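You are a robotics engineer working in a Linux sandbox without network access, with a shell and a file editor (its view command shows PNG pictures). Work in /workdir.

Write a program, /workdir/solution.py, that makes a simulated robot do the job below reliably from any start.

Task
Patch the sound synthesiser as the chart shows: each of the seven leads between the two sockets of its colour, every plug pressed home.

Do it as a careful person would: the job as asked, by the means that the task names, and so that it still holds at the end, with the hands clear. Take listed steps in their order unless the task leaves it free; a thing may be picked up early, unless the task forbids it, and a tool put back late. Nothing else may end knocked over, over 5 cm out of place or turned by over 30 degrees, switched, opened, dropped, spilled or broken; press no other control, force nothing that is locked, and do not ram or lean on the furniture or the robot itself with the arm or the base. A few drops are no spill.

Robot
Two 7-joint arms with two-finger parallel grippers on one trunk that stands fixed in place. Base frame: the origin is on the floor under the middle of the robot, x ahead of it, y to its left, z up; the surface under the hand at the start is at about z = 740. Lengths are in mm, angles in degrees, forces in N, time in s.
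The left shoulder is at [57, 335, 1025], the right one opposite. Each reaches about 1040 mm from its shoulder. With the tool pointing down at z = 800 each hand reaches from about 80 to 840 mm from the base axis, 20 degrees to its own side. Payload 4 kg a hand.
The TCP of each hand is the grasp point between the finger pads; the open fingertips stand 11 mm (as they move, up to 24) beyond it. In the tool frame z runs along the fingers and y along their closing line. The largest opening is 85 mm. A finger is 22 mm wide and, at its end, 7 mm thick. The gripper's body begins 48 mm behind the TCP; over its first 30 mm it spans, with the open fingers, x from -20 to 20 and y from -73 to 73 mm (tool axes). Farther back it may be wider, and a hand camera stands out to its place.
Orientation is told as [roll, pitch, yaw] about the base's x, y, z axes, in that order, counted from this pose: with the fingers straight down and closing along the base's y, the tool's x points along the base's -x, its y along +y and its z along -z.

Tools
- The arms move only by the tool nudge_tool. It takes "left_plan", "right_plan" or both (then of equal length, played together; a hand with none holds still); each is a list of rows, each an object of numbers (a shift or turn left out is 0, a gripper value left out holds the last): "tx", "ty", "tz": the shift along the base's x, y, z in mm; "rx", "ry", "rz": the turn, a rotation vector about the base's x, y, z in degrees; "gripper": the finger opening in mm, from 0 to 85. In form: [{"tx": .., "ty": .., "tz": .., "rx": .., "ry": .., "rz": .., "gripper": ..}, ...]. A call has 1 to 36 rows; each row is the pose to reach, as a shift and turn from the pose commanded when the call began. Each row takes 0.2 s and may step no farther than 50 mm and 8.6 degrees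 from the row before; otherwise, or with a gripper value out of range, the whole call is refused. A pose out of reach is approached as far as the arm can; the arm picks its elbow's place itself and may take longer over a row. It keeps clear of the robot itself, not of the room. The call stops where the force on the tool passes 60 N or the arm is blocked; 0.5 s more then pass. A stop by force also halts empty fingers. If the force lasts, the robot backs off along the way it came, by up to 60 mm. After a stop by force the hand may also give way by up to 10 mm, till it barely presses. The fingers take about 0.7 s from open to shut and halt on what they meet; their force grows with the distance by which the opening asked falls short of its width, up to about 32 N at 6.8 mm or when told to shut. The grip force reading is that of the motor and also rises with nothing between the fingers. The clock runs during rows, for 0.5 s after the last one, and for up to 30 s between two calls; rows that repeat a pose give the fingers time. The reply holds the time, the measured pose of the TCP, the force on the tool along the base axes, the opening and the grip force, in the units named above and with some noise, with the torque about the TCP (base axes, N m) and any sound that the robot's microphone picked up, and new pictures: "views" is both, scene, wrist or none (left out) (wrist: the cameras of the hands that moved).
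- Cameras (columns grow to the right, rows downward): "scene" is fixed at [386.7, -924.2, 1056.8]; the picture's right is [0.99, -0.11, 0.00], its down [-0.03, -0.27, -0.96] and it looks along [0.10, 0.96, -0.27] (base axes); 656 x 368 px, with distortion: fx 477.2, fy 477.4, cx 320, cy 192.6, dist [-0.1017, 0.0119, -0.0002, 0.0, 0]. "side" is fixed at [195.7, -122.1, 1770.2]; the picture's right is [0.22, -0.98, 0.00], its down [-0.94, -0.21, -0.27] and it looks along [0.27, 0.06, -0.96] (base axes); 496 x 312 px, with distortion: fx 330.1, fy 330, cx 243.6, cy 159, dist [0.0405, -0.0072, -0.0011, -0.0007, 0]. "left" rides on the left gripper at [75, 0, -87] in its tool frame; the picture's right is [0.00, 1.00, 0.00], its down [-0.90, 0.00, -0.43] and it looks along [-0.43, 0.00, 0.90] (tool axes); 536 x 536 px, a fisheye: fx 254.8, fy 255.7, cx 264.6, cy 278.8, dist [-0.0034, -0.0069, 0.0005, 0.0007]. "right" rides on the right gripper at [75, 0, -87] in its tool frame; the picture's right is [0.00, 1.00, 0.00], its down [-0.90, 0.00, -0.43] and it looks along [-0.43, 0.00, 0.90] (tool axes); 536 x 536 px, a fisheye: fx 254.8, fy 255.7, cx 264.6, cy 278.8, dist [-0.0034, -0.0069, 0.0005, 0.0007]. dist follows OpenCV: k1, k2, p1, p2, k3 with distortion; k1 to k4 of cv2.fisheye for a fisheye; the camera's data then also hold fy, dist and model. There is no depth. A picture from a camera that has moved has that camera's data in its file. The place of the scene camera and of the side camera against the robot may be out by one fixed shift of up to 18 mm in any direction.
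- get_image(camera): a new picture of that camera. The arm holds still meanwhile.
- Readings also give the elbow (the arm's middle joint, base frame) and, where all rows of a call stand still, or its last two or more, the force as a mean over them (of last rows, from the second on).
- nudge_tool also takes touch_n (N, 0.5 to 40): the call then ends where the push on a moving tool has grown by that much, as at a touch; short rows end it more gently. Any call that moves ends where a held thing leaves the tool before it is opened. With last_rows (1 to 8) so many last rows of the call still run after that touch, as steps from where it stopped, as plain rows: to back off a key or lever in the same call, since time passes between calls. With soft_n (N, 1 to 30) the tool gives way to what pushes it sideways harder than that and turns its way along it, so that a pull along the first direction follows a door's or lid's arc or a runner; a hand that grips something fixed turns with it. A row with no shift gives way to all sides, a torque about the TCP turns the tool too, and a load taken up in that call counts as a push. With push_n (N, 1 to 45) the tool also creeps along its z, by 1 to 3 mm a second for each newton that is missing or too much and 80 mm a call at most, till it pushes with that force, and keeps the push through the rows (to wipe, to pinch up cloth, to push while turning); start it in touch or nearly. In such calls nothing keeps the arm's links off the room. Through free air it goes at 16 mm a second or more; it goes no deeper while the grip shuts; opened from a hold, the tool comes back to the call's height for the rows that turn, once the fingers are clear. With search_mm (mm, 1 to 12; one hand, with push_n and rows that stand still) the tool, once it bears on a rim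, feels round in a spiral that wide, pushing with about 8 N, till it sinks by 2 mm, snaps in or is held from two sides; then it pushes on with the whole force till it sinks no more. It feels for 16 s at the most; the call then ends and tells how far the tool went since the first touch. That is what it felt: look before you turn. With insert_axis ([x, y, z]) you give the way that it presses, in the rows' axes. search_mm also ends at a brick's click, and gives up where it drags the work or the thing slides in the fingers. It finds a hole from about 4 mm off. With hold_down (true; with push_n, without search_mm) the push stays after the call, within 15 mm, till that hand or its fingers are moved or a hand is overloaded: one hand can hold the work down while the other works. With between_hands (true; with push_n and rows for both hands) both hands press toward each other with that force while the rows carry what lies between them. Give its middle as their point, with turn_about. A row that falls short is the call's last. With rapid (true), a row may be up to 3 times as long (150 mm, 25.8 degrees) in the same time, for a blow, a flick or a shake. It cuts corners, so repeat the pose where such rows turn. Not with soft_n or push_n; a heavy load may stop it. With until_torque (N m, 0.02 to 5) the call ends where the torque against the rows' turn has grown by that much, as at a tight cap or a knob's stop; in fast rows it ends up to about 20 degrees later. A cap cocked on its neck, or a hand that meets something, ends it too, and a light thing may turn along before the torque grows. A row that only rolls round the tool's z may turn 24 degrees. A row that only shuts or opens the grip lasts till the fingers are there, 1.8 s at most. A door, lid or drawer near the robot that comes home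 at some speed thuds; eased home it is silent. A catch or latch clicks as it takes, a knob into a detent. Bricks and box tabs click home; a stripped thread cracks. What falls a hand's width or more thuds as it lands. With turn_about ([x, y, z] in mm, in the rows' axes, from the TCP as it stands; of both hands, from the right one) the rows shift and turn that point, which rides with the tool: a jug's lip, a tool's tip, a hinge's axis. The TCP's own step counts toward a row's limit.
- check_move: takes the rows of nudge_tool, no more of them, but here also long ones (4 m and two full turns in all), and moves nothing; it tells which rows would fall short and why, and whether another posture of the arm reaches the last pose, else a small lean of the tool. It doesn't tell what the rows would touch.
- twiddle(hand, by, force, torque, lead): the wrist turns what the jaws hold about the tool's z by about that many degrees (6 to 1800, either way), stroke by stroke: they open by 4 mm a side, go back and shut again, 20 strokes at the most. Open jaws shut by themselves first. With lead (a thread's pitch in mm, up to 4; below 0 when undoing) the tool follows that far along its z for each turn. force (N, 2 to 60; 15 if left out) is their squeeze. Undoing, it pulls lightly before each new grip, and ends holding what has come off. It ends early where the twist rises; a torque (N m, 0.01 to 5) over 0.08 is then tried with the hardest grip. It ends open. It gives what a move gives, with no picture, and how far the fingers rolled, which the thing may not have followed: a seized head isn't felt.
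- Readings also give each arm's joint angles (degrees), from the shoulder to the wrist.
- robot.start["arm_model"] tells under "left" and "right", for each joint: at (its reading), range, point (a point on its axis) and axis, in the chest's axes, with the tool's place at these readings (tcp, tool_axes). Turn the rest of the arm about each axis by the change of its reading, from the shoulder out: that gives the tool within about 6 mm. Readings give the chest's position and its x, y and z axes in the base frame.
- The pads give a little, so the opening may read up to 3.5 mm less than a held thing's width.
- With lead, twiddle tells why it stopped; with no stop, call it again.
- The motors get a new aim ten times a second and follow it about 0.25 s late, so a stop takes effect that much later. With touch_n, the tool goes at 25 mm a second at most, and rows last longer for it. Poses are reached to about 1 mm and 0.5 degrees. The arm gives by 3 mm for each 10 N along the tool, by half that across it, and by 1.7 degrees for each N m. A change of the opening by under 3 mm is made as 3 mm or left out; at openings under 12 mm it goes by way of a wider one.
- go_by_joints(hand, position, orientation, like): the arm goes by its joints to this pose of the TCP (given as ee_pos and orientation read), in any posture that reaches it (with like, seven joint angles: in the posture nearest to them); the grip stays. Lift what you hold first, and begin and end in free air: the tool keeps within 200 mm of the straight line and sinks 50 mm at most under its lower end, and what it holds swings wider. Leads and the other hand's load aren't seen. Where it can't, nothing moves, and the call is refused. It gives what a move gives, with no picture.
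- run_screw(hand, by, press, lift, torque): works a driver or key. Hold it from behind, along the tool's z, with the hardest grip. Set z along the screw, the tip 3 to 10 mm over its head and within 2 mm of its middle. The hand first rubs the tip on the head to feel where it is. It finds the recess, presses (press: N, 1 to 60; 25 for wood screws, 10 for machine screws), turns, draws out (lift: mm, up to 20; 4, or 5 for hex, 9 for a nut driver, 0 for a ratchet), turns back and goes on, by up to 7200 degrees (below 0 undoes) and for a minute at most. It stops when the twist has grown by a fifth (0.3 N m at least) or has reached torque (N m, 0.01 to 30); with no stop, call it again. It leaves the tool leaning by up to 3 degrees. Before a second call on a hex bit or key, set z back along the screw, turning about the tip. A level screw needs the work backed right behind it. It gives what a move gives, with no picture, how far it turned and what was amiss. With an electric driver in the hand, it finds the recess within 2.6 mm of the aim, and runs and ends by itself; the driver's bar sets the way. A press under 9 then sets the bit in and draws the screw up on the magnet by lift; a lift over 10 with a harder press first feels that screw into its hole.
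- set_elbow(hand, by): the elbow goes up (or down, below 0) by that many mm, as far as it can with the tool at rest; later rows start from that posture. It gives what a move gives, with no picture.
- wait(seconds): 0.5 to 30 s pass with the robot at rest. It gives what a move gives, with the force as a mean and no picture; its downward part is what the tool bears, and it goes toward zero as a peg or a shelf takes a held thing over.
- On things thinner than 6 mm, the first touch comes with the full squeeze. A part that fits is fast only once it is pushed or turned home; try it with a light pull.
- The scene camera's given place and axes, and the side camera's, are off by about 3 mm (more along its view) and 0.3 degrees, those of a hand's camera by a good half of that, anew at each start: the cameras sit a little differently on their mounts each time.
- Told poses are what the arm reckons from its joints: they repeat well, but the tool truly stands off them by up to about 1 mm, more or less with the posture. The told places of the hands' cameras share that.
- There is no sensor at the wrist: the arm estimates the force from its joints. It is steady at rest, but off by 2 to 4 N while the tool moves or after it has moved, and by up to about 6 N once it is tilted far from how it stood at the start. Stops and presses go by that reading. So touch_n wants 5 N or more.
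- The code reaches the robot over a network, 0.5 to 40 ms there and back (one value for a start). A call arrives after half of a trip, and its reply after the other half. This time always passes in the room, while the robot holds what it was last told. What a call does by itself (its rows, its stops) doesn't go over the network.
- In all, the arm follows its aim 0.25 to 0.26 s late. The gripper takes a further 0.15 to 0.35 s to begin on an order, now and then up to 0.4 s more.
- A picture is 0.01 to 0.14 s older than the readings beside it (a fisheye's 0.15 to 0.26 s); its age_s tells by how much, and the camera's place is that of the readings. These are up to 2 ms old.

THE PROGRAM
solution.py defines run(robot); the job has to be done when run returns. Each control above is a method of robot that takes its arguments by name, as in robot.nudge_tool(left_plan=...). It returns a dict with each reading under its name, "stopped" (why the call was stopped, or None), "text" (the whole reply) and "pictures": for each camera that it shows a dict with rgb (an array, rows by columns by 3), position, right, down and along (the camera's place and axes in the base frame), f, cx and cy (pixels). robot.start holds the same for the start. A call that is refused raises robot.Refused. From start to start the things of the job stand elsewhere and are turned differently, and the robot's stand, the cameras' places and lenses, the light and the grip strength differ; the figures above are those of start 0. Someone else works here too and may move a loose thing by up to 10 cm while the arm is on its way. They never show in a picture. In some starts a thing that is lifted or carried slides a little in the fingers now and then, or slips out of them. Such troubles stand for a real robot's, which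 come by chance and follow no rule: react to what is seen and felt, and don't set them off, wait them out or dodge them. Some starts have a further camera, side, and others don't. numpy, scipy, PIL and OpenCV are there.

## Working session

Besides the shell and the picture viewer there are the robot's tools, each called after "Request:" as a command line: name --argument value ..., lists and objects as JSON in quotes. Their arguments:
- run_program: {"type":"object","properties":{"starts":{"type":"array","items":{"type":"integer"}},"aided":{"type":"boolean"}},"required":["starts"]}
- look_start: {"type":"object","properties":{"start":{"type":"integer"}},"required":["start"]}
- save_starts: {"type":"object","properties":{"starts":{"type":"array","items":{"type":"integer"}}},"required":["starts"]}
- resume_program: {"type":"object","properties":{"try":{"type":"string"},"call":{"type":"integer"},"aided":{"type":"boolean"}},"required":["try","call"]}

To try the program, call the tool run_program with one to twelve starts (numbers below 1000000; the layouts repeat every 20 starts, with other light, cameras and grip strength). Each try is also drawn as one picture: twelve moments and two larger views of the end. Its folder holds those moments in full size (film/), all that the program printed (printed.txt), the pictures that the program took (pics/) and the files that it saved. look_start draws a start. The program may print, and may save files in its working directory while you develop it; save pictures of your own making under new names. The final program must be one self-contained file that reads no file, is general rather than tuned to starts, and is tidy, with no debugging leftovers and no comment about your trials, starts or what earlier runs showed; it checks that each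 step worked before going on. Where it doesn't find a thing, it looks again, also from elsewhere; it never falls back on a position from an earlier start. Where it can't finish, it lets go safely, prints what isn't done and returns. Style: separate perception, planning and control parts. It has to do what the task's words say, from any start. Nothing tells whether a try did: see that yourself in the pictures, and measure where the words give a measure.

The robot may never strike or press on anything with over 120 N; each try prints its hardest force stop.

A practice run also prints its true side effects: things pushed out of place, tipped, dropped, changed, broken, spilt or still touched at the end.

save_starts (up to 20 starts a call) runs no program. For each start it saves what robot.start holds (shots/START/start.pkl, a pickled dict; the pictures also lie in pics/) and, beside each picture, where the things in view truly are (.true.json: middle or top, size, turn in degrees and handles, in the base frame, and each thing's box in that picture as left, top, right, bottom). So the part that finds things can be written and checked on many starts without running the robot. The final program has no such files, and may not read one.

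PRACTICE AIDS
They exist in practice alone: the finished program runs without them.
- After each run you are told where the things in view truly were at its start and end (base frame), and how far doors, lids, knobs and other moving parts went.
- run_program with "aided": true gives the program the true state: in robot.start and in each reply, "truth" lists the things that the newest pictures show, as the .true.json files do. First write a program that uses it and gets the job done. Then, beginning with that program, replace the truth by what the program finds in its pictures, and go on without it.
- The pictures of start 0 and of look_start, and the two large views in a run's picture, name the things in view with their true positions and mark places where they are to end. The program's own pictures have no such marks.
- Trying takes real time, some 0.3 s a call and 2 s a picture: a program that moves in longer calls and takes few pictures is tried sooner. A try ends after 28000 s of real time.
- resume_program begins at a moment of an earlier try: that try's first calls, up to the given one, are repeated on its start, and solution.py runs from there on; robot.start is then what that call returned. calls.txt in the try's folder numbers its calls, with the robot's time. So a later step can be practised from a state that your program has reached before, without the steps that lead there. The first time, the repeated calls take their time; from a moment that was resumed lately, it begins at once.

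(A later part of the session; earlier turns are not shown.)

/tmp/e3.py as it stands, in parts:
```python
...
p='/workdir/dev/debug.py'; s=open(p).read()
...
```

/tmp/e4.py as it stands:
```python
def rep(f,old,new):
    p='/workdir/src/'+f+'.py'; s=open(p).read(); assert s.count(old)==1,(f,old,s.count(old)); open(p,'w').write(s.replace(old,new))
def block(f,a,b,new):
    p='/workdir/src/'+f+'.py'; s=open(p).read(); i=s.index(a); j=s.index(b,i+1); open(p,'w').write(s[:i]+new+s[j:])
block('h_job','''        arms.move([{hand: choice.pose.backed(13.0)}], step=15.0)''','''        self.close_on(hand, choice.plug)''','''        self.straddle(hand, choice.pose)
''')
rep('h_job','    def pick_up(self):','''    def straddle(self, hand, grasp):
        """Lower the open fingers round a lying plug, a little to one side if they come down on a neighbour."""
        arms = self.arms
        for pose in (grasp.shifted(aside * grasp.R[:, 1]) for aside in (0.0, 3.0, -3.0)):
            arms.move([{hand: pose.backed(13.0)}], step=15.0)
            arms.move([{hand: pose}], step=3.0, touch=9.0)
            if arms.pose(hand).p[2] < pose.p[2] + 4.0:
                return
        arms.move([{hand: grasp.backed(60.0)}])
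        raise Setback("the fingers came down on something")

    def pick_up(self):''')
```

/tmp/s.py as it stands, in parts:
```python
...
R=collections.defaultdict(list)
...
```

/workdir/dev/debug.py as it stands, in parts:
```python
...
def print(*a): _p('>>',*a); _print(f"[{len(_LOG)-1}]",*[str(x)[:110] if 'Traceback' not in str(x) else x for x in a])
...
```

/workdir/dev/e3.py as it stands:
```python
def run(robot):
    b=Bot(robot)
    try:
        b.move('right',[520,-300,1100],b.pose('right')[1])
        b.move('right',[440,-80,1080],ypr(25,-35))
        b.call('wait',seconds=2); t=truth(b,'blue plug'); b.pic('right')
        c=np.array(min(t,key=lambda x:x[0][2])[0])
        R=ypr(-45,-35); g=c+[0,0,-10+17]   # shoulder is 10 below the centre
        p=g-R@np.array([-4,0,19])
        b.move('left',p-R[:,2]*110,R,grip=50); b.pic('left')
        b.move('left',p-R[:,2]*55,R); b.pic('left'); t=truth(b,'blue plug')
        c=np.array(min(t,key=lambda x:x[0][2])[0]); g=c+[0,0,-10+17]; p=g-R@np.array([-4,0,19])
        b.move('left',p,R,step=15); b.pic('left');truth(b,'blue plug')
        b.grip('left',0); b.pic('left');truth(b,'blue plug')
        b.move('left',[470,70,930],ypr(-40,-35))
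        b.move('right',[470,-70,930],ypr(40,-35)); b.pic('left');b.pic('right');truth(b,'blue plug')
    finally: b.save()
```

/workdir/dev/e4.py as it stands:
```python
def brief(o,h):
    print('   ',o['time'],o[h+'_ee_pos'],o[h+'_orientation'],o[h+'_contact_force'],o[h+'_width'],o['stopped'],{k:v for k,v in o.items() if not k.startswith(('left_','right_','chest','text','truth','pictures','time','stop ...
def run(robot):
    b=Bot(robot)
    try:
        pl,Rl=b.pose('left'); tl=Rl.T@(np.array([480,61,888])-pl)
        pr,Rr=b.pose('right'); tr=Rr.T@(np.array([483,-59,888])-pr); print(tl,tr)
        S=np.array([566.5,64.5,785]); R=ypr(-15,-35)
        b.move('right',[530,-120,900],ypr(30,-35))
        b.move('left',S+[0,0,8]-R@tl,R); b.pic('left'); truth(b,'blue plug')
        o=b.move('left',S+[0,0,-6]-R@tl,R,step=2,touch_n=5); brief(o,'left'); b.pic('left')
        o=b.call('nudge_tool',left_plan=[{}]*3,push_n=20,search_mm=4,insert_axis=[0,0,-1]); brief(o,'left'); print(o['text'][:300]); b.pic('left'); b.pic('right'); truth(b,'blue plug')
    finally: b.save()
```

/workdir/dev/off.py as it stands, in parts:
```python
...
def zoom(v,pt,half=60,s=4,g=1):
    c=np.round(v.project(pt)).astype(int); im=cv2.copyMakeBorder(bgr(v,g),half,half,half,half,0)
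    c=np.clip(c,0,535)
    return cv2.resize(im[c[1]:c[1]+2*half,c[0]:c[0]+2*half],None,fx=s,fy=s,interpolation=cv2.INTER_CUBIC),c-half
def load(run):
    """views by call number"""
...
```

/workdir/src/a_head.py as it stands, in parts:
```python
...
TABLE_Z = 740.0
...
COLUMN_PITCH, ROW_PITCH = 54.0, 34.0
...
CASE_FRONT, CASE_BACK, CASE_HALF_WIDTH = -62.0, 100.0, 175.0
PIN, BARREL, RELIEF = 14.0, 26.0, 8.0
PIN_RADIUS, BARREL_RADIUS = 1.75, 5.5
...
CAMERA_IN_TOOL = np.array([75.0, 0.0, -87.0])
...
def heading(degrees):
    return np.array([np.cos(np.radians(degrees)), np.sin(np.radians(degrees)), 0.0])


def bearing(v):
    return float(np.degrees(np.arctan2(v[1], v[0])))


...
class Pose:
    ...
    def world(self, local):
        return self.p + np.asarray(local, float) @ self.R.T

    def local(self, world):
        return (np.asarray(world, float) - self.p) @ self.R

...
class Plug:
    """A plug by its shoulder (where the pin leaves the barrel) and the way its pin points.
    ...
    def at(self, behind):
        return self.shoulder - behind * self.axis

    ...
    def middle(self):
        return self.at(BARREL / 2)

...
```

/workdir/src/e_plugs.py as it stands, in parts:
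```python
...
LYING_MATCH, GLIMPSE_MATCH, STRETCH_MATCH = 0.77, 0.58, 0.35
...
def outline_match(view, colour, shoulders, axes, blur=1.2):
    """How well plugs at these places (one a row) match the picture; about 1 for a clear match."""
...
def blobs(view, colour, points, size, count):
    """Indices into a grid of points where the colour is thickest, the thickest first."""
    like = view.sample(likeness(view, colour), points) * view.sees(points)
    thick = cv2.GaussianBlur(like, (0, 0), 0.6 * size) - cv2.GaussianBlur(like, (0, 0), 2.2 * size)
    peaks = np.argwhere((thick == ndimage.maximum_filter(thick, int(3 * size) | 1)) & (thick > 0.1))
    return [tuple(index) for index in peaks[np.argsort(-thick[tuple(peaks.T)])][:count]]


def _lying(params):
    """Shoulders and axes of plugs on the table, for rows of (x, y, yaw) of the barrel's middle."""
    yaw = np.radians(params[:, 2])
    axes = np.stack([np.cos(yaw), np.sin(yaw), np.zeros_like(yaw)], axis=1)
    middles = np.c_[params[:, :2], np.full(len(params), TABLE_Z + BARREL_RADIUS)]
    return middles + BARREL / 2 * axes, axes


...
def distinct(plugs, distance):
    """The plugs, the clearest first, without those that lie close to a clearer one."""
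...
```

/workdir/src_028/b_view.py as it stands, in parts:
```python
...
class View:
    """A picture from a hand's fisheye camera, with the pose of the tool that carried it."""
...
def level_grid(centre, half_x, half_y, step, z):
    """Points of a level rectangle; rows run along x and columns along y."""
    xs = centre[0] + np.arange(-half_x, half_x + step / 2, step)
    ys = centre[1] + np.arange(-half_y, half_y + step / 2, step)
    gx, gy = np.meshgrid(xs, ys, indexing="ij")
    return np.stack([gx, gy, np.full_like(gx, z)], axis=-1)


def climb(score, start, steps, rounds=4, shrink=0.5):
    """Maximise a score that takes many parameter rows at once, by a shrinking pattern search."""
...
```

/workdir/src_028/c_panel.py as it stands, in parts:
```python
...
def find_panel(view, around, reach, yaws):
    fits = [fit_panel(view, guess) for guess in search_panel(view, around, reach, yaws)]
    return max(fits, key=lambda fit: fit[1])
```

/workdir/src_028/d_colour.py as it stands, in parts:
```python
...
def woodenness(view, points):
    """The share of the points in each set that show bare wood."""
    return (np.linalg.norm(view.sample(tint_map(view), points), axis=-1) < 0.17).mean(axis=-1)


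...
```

Request:
run_program --starts '[52,54,55,35]' --aided true

```text
start 52: the program ran to its end; ended at 400 s after 296 calls; force stops 0; side effects: none; picture: runs/029_start52/film.png
truly, at the start (base frame, mm): red patch lead middle [462.0, 359.0, 742.0]; red plug middle [477.0, 256.0, 746.0], turned -160.0 degrees; red plug middle [516.0, 270.0, 746.0], turned 20.0 degrees; yellow patch lead middle [440.0, -350.0, 744.0]; yellow plug middle [389.0, -260.0, 746.0], turned 15.0 degrees; yellow plug middle [428.0, -245.0, 746.0], turned 8.0 degrees; green patch lead middle [252.0, 341.0, 743.0]; green plug middle [233.0, 238.0, 746.0], turned 49.0 degrees; green plug middle [275.0, 239.0, 746.0], turned 1.0 degrees; blue patch lead middle [472.0, -325.0, 742.0]; blue plug middle [486.0, -220.0, 746.0], turned 159.0 degrees; blue plug middle [525.0, -237.0, 746.0], turned -18.0 degrees; orange patch lead middle [216.0, -137.0, 742.0]; orange plug middle [256.0, -40.0, 746.0], turned -35.0 degrees; orange plug middle [291.0, -64.0, 746.0], turned -35.0 degrees; purple patch lead middle [213.0, 247.0, 742.0]
truly, at the end (base frame, mm): red patch lead middle [509.0, 117.0, 812.0]; red plug middle [452.0, 144.0, 795.0], turned -92.0 degrees; red plug middle [459.0, 91.0, 795.0], turned 102.0 degrees; yellow patch lead middle [489.0, 99.0, 835.0]; yellow plug middle [465.0, 37.0, 795.0], turned 116.0 degrees; yellow plug middle [425.0, 87.0, 795.0], turned -102.0 degrees; green patch lead middle [252.0, 341.0, 743.0]; green plug middle [233.0, 238.0, 746.0], turned 49.0 degrees; green plug middle [275.0, 239.0, 746.0], turned 1.0 degrees; blue patch lead middle [479.0, 69.0, 838.0]; blue plug middle [438.0, -21.0, 795.0], turned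 114.0 degrees; blue plug middle [418.0, 140.0, 795.0], turned -79.0 degrees; orange patch lead middle [494.0, 40.0, 822.0]; orange plug middle [472.0, -17.0, 795.0], turned 116.0 degrees; orange plug middle [431.0, 33.0, 795.0], turned -105.0 degrees; purple patch lead middle [213.0, 247.0, 742.0]
[296] Not patched: purple, green, white

start 54: the program ran to its end; ended at 436 s after 319 calls; force stops 0; side effects: none; picture: runs/029_start54/film.png
truly, at the start (base frame, mm): red patch lead middle [710.0, 207.0, 742.0]; red plug middle [696.0, 103.0, 746.0], turned -176.0 degrees; red plug middle [738.0, 106.0, 746.0], turned 4.0 degrees; yellow patch lead middle [498.0, -451.0, 742.0]; yellow plug middle [467.0, -351.0, 746.0], turned -175.0 degrees; yellow plug middle [509.0, -347.0, 746.0], turned -175.0 degrees; green patch lead middle [445.0, 317.0, 744.0]; green plug middle [409.0, 218.0, 746.0], turned -8.0 degrees; green plug middle [451.0, 214.0, 746.0], turned 0.0 degrees; blue patch lead middle [626.0, -442.0, 742.0]; blue plug middle [622.0, -338.0, 746.0], turned -10.0 degrees; blue plug middle [663.0, -345.0, 746.0], turned -9.0 degrees; orange patch lead middle [413.0, -227.0, 742.0]; orange plug middle [346.0, -147.0, 746.0], turned -152.0 degrees; orange plug middle [383.0, -127.0, 746.0], turned -152.0 degrees; purple patch lead middle [480.0, 261.0, 742.0]
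truly, at the end (base frame, mm): red patch lead middle [633.0, 4.0, 806.0]; red plug middle [587.0, 36.0, 795.0], turned -112.0 degrees; red plug middle [583.0, -18.0, 795.0], turned 107.0 degrees; yellow patch lead middle [617.0, -24.0, 825.0]; yellow plug middle [579.0, -71.0, 795.0], turned 112.0 degrees; yellow plug middle [549.0, -15.0, 795.0], turned -102.0 degrees; green patch lead middle [445.0, 317.0, 744.0]; green plug middle [409.0, 218.0, 746.0], turned -8.0 degrees; green plug middle [451.0, 214.0, 746.0], turned 0.0 degrees; blue patch lead middle [588.0, -39.0, 830.0]; blue plug middle [541.0, -123.0, 795.0], turned 122.0 degrees; blue plug middle [554.0, 39.0, 795.0], turned -145.0 degrees; orange patch lead middle [611.0, -72.0, 843.0]; orange plug middle [575.0, -125.0, 795.0], turned 115.0 degrees; orange plug middle [545.0, -69.0, 795.0], turned -98.0 degrees; purple patch lead middle [480.0, 261.0, 742.0]
[276] blue lead: the pin didn't go into its socket
[319] Not patched: purple, green, white

start 55: the program ran to its end; ended at 375 s after 268 calls; force stops 0; side effects: none; picture: runs/029_start55/film.png
truly, at the start (base frame, mm): red patch lead middle [572.0, 338.0, 744.0]; red plug middle [601.0, 237.0, 746.0], turned 30.0 degrees; red plug middle [642.0, 259.0, 746.0], turned 33.0 degrees; yellow patch lead middle [493.0, -375.0, 742.0]; yellow plug middle [518.0, -274.0, 746.0], turned 156.0 degrees; yellow plug middle [553.0, -291.0, 746.0], turned 154.0 degrees; green patch lead middle [473.0, 359.0, 742.0]; green plug middle [417.0, 272.0, 746.0], turned -21.0 degrees; green plug middle [456.0, 257.0, 746.0], turned -21.0 degrees; blue patch lead middle [665.0, -328.0, 742.0]; blue plug middle [665.0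, -224.0, 746.0], turned -12.0 degrees; blue plug middle [706.0, -232.0, 746.0], turned -12.0 degrees; orange patch lead middle [433.0, -117.0, 742.0]; orange plug middle [391.0, -21.0, 746.0], turned -168.0 degrees; orange plug middle [432.0, -12.0, 746.0], turned -168.0 degrees; purple patch lead middle [577.0, 355.0, 743.0]
truly, at the end (base frame, mm): red patch lead middle [631.0, 152.0, 842.0]; red plug middle [581.0, 100.0, 795.0], turned 138.0 degrees; red plug middle [579.0, 154.0, 795.0], turned -112.0 degrees; yellow patch lead middle [610.0, 107.0, 839.0]; yellow plug middle [582.0, 46.0, 795.0], turned 112.0 degrees; yellow plug middle [547.0, 99.0, 795.0], turned -105.0 degrees; green patch lead middle [473.0, 359.0, 742.0]; green plug middle [417.0, 272.0, 746.0], turned -21.0 degrees; green plug middle [456.0, 257.0, 746.0], turned -21.0 degrees; blue patch lead middle [596.0, 77.0, 845.0]; blue plug middle [550.0, -9.0, 795.0], turned 122.0 degrees; blue plug middle [545.0, 153.0, 795.0], turned -117.0 degrees; orange patch lead middle [613.0, 45.0, 823.0]; orange plug middle [583.0, -8.0, 795.0], turned 112.0 degrees; orange plug middle [548.0, 45.0, 795.0], turned -100.0 degrees; purple patch lead middle [664.0, 294.0, 750.0]
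[268] Not patched: purple, green, white

start 35: the program ran to its end; ended at 368 s after 259 calls; force stops 0; side effects: none; picture: runs/029_start35/film.png
truly, at the start (base frame, mm): red patch lead middle [572.0, 338.0, 744.0]; red plug middle [601.0, 237.0, 746.0], turned 30.0 degrees; red plug middle [642.0, 259.0, 746.0], turned 33.0 degrees; yellow patch lead middle [493.0, -375.0, 742.0]; yellow plug middle [518.0, -274.0, 746.0], turned 156.0 degrees; yellow plug middle [553.0, -291.0, 746.0], turned 154.0 degrees; green patch lead middle [473.0, 359.0, 742.0]; green plug middle [417.0, 272.0, 746.0], turned -21.0 degrees; green plug middle [456.0, 257.0, 746.0], turned -21.0 degrees; blue patch lead middle [665.0, -328.0, 742.0]; blue plug middle [665.0, -224.0, 746.0], turned -12.0 degrees; blue plug middle [706.0, -232.0, 746.0], turned -12.0 degrees; orange patch lead middle [433.0, -117.0, 742.0]; orange plug middle [391.0, -21.0, 746.0], turned -168.0 degrees; orange plug middle [432.0, -12.0, 746.0], turned -168.0 degrees; purple patch lead middle [577.0, 355.0, 743.0]
truly, at the end (base frame, mm): red patch lead middle [634.0, 143.0, 849.0]; red plug middle [581.0, 100.0, 795.0], turned 138.0 degrees; red plug middle [579.0, 154.0, 795.0], turned -135.0 degrees; yellow patch lead middle [608.0, 108.0, 841.0]; yellow plug middle [582.0, 46.0, 795.0], turned 114.0 degrees; yellow plug middle [547.0, 99.0, 795.0], turned -105.0 degrees; green patch lead middle [473.0, 359.0, 742.0]; green plug middle [417.0, 272.0, 746.0], turned -21.0 degrees; green plug middle [456.0, 257.0, 746.0], turned -21.0 degrees; blue patch lead middle [595.0, 76.0, 849.0]; blue plug middle [549.0, -9.0, 795.0], turned 117.0 degrees; blue plug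 middle [545.0, 153.0, 795.0], turned -108.0 degrees; orange patch lead middle [612.0, 45.0, 818.0]; orange plug middle [583.0, -8.0, 795.0], turned 115.0 degrees; orange plug middle [548.0, 45.0, 795.0], turned -102.0 degrees; purple patch lead middle [654.0, 271.0, 746.0]
[53] red lead: the plug moved as it was taken
[259] Not patched: purple, green, white
```

```bash
cd /workdir; sed -n '/pick_up blue/,$p' runs/029_start54/trace.txt | cut -c1-150 | grep -v -e swing -e cord_near -e 'hanging_plug 1'| head -48; echo; grep -v -e swing -e cord_near -e 'hanging_plug 1' runs/029_start35/trace.txt | cut -c1-150 | head -28
```

```text
[202|275] pick_up blue
[204|279]    rated [ 662.7 -346.3  745.5] 0.22 [ 621.1 -339.9  745.5] -0.16
[209|285]    close_on right w 11.1 f 34.9 [14.5 -0.  20.2] 90 at [ 621.4 -341.5  745.5]
[210|288] hand_over blue right
[222|303]    hanging_plug 2 0.85 off [10.7  3.9  1.4] tilt 7 err [ 1.9 -1.4 -1.5] tilt 4/-127
[222|303]    air_grasps gap 144 rpy [ -2. -42. -34.]
[224|307]    close_on left w 11.1 f 34.9 [ 8.5  0.  31.9] 35 at [ 464.7 -262.1  876.4]
[225|307]    held_plug 0.78 [ 8.5  0.  31.9] 35.1 -> [ 8.6 -0.2 31.8] 35.6 err [ 1.7 -1.7 -1.4] tilt 2/-127
[225|307] hand_over blue left
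[240|326]    hanging_plug 2 0.98 off [ -1.  -21.   -7.1] tilt 16 err [ 2.2  1.  -1. ] tilt 18/-179
[240|326]    air_grasps gap 141 rpy [ 19. -34.  67.]
[242|332]    close_on right w 10.8 f 34.9 [ 9.7 -0.  31.9] 39 at [453.   53.  867.9]
[243|332]    held_plug 0.69 [ 9.7 -0.  31.9] 38.8 -> [ 9.4  0.1 31.7] 38.6 err [0.1 1.  0.4] tilt 17/-180
[243|332] plug_in blue left (0, 1)
[245|335]    held_plug 0.70 [ 8.5  0.  31.9] 35.1 -> [ 8.3  0.1 31.8] 34.6 err [ 2.7 -1.7 -1.4] tilt 9/-107
[245|335]    aim [-0.4 -0.1 -1.4]
[248|339]    moved_along_sight landed 1.2 [1.5] err [ 2.5 -0.9 -1.9] tilt 9/-108
[250|340]    held_plug 0.68 [ 7.7  0.1 33.2] 34.6 -> [ 7.5  0.1 33.3] 33.6 err [ 3.1 -1.8 -2.7] tilt 9/-108
[250|340]    aim [-0.4 -0.1 -1.1]
[254|344]    moved_along_sight landed 2.3 [-3.0] err [ 3.1 -2.  -2.8] tilt 10/-108
[256|345]    held_plug 0.72 [ 8.8  0.1 30.6] 33.6 -> [ 9.1  0.1 31. ] 34.1 err [ 1.3 -0.8 -1. ] tilt 10/-107
[256|345]    aim [ 0.  -0.8 -1.1]
[260|350]    moved_along_sight landed 1.2 [4.5] err [ 1.  -1.1 -1.7] tilt 10/-107
[262|351]    held_plug 0.69 [ 7.3  0.1 35.1] 34.1 -> [ 6.9  0.  34.5] 34.1 err [ 4.7 -2.  -3.4] tilt 10/-107
[262|351]    aim [-0.2 -0.1 -1.1]
[264|354]    moved_along_sight landed 2.8 [-6.0] err [ 4.7 -1.7 -3.3] tilt 10/-107
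[266|355]    held_plug 0.70 [ 9.4  0.1 29. ] 34.1 -> [ 9.8  0.3 29.8] 33.8 err [ 0.3 -0.3 -0.5] tilt 10/-107
[266|355]    aim [-0.4 -0.2 -1.1]
[268|358]    moved_along_sight landed 0.6 [3.5] err [ 0.  -0.3 -1.2] tilt 10/-107
[270|359]    held_plug 0.67 [ 8.4  0.2 33. ] 33.8 -> [ 7.9 -0.1 32.6] 33.1 err [ 3.2 -1.3 -2.4] tilt 10/-107
[270|359]    aim [ 0.2 -0.4 -1. ]
[275|378]    feel_round 18.0 [ 10.2 118.5  -3.6] False
[276|379] >> blue lead: the pin didn't go into its socket
[276|379] hand_over blue right
[287|393]    hanging_plug 2 0.81 off [-25.8  14.9  -1.5] tilt 28 err [ 1.7 -1.5 -2.1] tilt 25/-148
[287|393]    air_grasps gap 159 rpy [-35. -46.   9.]
[289|397]    close_on left w 11.1 f 34.4 [ 8.5  0.  32.7] 35 at [ 428.2 -251.2  873.5]
[290|397]    held_plug 0.71 [ 8.5  0.  32.7] 34.8 -> [ 8.4 -0.2 32.1] 35.8 err [ 1.4 -1.6 -1.4] tilt 25/-148
[290|397] plug_in blue right (3, 1)
[292|400]    take_posture left [ 39  55 -53 104 121  65  31]
[294|404]    held_plug 0.89 [ 9.7 -0.  31.9] 38.8 -> [ 9.7 -0.2 32. ] 38.8 err [ 0.6  0.6 -0.6] tilt 2/122
[294|404]    aim [-0.  -0.9 -0.8]
[296|407]    enter True fwd/left/z [ 1.1  1.4 -8.2] F [-0.3, 2.8, 7.8] err [ 0.8  0.9 -0.3] tilt 1/122
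[297|410]   ! snap 
[298|410]    press 21.0 [ -0.1   1.5 -14.3] True
[301|413]    standing_plug blue (3, 1) h 0.5
[301|413] plug_in blue left (0, 1)
[303|416]    held_plug 0.69 [ 8.5  0.  32.7] 34.8 -> [ 8.6  0.4 32.4] 35.8 err [ 2.4 -0.6 -2.5] tilt 7/-146

[2|6]    take_posture right [-11  41 -66  73  37  88 130]
[4|8] survey None
[7|11] pick_up red
[9|18]    rated [640.6 262.2 745.5] 1.00 [599.8 239.7 745.5] -2.50
[14|24]    close_on left w 10.8 f 28.0 [13.4 -0.  20. ] 90 at [640.  262.6 745.5]
[15|27] hand_over red left
[17|30]    take_posture left [ -5  42 -46  29  34 110  41]
[30|46]    hanging_plug 2 0.98 off [15.4  2.6  1.1] tilt 9 err [-0.1  0.6 -0.8] tilt 7/154
[30|46]    air_grasps gap 141 rpy [  9. -41.  30.]
[32|50]    close_on right w 11.2 f 28.0 [ 9.8  0.  32. ] 35 at [472.8 190.2 876.1]
[33|50]    held_plug 0.89 [ 9.8  0.  32. ] 34.8 -> [ 9.8  0.1 31.9] 35.1 err [-0.1  0.6 -0.7] tilt 7/154
[33|50] hand_over red right
[48|71]    hanging_plug 2 0.97 off [-13.2  12.5  -0.9] tilt 11 err [ 0.7 -1.2  0.2] tilt 13/-168
[48|71]    air_grasps gap 126 rpy [-14. -36. -64.]
[50|75]    close_on left w 11.2 f 27.8 [ 9.1  0.  32.1] 35 at [ 444.2 -140.   874.1]
[51|75]    held_plug 0.84 [ 9.1  0.  32.1] 35.1 -> [10.7  0.6 34.2] 35.3 err [0.7 0.8 0.5] tilt 10/-168
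[53|78] >> red lead: the plug moved as it was taken
[53|78] hand_over red right
[65|90]    hanging_plug 2 0.96 off [-11.2   7.9  -5. ] tilt 12 err [ 0.6 -1.5 -0.9] tilt 13/164
[65|90]    air_grasps gap 118 rpy [-14. -35. -70.]
[67|96]    close_on left w 11.2 f 27.6 [ 9.7  0.  32.4] 39 at [ 446.2 -114.6  870. ]
[68|96]    held_plug 0.90 [ 9.7  0.  32.4] 39.1 -> [ 9.5 -0.2 32.2] 38.9 err [ 0.4 -1.6 -0.7] tilt 13/164
[68|96] plug_in red right (1, 0)
[70|100]    held_plug 0.86 [ 9.8  0.  32. ] 34.8 -> [ 9.6  0.2 32.1] 34.1 err [ 0.1  0.4 -0.9] tilt 3/138
[70|100]    aim [ 0.9  0.2 -0.1]
[72|103]    enter True fwd/left/z [ 1.8  0.7 -8.3] F [3.2, -0.6, 2.7] err [ 0.   0.8 -0.9] tilt 3/138
[73|106]   ! snap 
[74|106]    press 21.0 [  0.5   0.7 -15.3] True
```

```bash
cd /workdir; head -4 /tmp/e3.py > /tmp/e4.py; cat >> /tmp/e4.py <<'EOF'
block('e_plugs','def _lying(params):','def distinct','''def _lying(params, level):
    """Shoulders and axes of plugs that lie on a level, for rows of (x, y, yaw) of the barrel's middle."""
    yaw = np.radians(params[:, 2])
    axes = np.stack([np.cos(yaw), np.sin(yaw), np.zeros_like(yaw)], axis=1)
    middles = np.c_[params[:, :2], np.full(len(params), level + BARREL_RADIUS)]
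    return middles + BARREL / 2 * axes, axes


def _lying_matches(view, colour, around, reach, level):
    """The best fit of a plug lying on a level to each patch of its colour near a point."""
    def match(params, blur=1.2):
        return outline_match(view, colour, *_lying(params, level), blur)

    step = 2.0
    grid = level_grid(around, reach, reach, step, level + BARREL_RADIUS)
    nudges = np.array([(along * heading(yaw)[0], along * heading(yaw)[1], yaw)
                       for yaw in range(0, 360, 12) for along in (-6, -3, 0, 3, 6, 9)], float)
    for index in blobs(view, colour, grid, BARREL_RADIUS / step, 14):
        trials = np.r_[grid[index][:2], 0.0] + nudges
        rough = match(trials, 2.0)
        fits = [climb(match, trials[half][np.argmax(rough[half])], [1.5, 1.5, 5.0], rounds=3)
                for half in (trials[:, 2] < 180, trials[:, 2] >= 180)]
        best, score = max(fits, key=lambda fit: fit[1])
        shoulders, axes = _lying(best[None], level)
        yield Plug(shoulders[0], axes[0], score)


def lying_plugs(view, colour, around, reach, least=LYING_MATCH):
    """The plugs of a colour that lie on the table near a point, the clearer first."""
    def on_wood(plug):
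        sideways = 12.0 * np.cross(Z, plug.axis)
        flanks = np.array([plug.at(behind) for behind in np.linspace(-10.0, 36.0, 12)])
        return woodenness(view, np.r_[flanks + sideways, flanks - sideways]) > 0.3

    matches = _lying_matches(view, colour, around, reach, TABLE_Z)
    return distinct([plug for plug in matches if plug.score > least and on_wood(plug)], 10.0)[:2]


def fallen_plugs(panel, view, colour, around, reach, least=FALLEN_MATCH):
    """The plugs of a colour that have fallen on the panel and lie in front of its knobs, the clearer first."""
    def on_panel(plug):
        x, y, _ = panel.local(plug.middle)
        return CASE_FRONT - 8.0 < x < ROW_PITCH + 8.0 and abs(y) < CASE_HALF_WIDTH

    matches = _lying_matches(view, colour, around, reach, panel.p[2])
    return distinct([plug for plug in matches if plug.score > least and on_panel(plug)], 10.0)[:2]


''')
rep('e_plugs','LYING_MATCH, GLIMPSE_MATCH, STRETCH_MATCH = 0.77, 0.58, 0.35','LYING_MATCH, FALLEN_MATCH, GLIMPSE_MATCH, STRETCH_MATCH = 0.77, 0.66, 0.58, 0.35')
rep('e_plugs','''plug.at(behind) + offset * sideways - 3.0 * Z
                       for behind in np.arange(0.0, 27.0, 2.0) for offset in np.arange(-18.0, 18.1, 2.0)])''','''plug.at(behind) + side * offset * sideways - 3.0 * Z
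                       for behind in np.arange(0.0, 27.0, 2.0) for side in (-1, 1) for offset in np.arange(10.0, 18.1, 2.0)])''')
EOF
python3 /tmp/e4.py
cat >> dev/off.py <<'EOF'
def plainview(run,n,opening=85.):
    f=[x for x in glob.glob(f'/workdir/runs/{run}/pics/{n:03d}_*.json') if x.endswith(('left.json','right.json'))][0]; p=json.load(open(f)); p['rgb']=cv2.imread(f[:-4]+'png')[...,::-1]
    C=np.array([[0,1,0],[-.9,0,-.4306],[-.4306,0,.9]]); u,_,vt=np.linalg.svd(np.array([p['right'],p['down'],p['along']]).T@C); R=u@vt
    v=View(p,Pose(np.array(p['position'])-R@CAMERA_IN_TOOL,R),opening); v.hand=f.split('_')[-1][:-5]; return v
EOF
cat > /tmp/f1.py <<'EOF'
exec(open('dev/off.py').read())
run='028_start55'
v=plainview(run,8); P,q=find_panel(v,(520,-50),220,np.arange(-45,46,2.5)); print(P.p,q)
N=sorted(int(os.path.basename(f).split('_')[0]) for f in glob.glob(f'runs/{run}/pics/*.png'))
ims=[]
for n in [n for n in N if n>285][:22]:
    v=plainview(run,n)
    if v.position[2]<1040: continue
    for c in('purple','green','white'):
        F=fallen_plugs(P,v,c,v.position,320.,.45)
        if F: print(n,v.hand,v.position.round(),c,[(P.local(p.middle).round()[:2].tolist(),round(bearing(p.axis)),round(p.score,2)) for p in F])
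    im,o=zoom(v,P.world((0,-80,0)),70,3,.7); ims.append(im)
cv2.imwrite('v/a.png',np.vstack([np.hstack(ims[k:k+3]) for k in (0,3)]))
EOF
python3 /tmp/f1.py | head -24
```

```text
[546.5   15.68 786.34] 0.9473684210526315
303 left [ 462.  307. 1073.] purple [([38.0, 75.0], 126, 0.47)]
303 left [ 462.  307. 1073.] white [([-47.0, 159.0], -173, 0.72)]
304 right [ 463. -274. 1073.] purple [([-38.0, -38.0], 168, 0.9)]
304 right [ 463. -274. 1073.] white [([-50.0, -28.0], -143, 0.65), ([-47.0, -156.0], 176, 0.62)]
309 left [ 462.  306. 1073.] purple [([38.0, 74.0], 124, 0.5)]
309 left [ 462.  306. 1073.] white [([-47.0, 158.0], -174, 0.72)]
310 right [ 463. -274. 1074.] purple [([-38.0, -39.0], 169, 0.91)]
310 right [ 463. -274. 1074.] white [([-50.0, -28.0], -137, 0.64), ([-47.0, -157.0], 177, 0.62)]
312 left [ 392.  128. 1064.] purple [([-37.0, -43.0], 167, 0.99), ([39.0, -60.0], -8, 0.61)]
312 left [ 392.  128. 1064.] white [([-47.0, -151.0], 174, 0.82), ([-56.0, 146.0], 85, 0.76)]
313 right [ 393.  -94. 1063.] purple [([-36.0, -39.0], 167, 0.9), ([-4.0, -47.0], -11, 0.47)]
313 right [ 393.  -94. 1063.] white [([-46.0, -154.0], 177, 0.75), ([28.0, 154.0], 36, 0.72)]
315 left [ 582.  348. 1103.] purple [([35.0, 79.0], -94, 0.5)]
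315 left [ 582.  348. 1103.] white [([-51.0, 151.0], 88, 0.72), ([16.0, 15.0], 50, 0.68)]
316 right [ 583. -314. 1102.] purple [([-38.0, -39.0], 163, 0.88), ([-70.0, -88.0], 16, 0.65)]
316 right [ 583. -314. 1102.] white [([-46.0, -52.0], 170, 0.67), ([-45.0, -159.0], 174, 0.55)]
318 left [ 382.  417. 1094.] purple [([37.0, 74.0], 127, 0.78)]
318 left [ 382.  417. 1094.] white [([-49.0, 158.0], -173, 0.75)]
319 right [ 382. -383. 1094.] white [([-58.0, -150.0], -84, 0.71)]
321 left [ 462.  306. 1073.] purple [([38.0, 74.0], 124, 0.47)]
321 left [ 462.  306. 1073.] white [([-46.0, 158.0], -174, 0.72)]
322 right [ 464. -273. 1073.] purple [([-37.0, -38.0], 168, 0.9)]
322 right [ 464. -273. 1073.] white [([-50.0, -28.0], -144, 0.64), ([-47.0, -156.0], 174, 0.62)]
```

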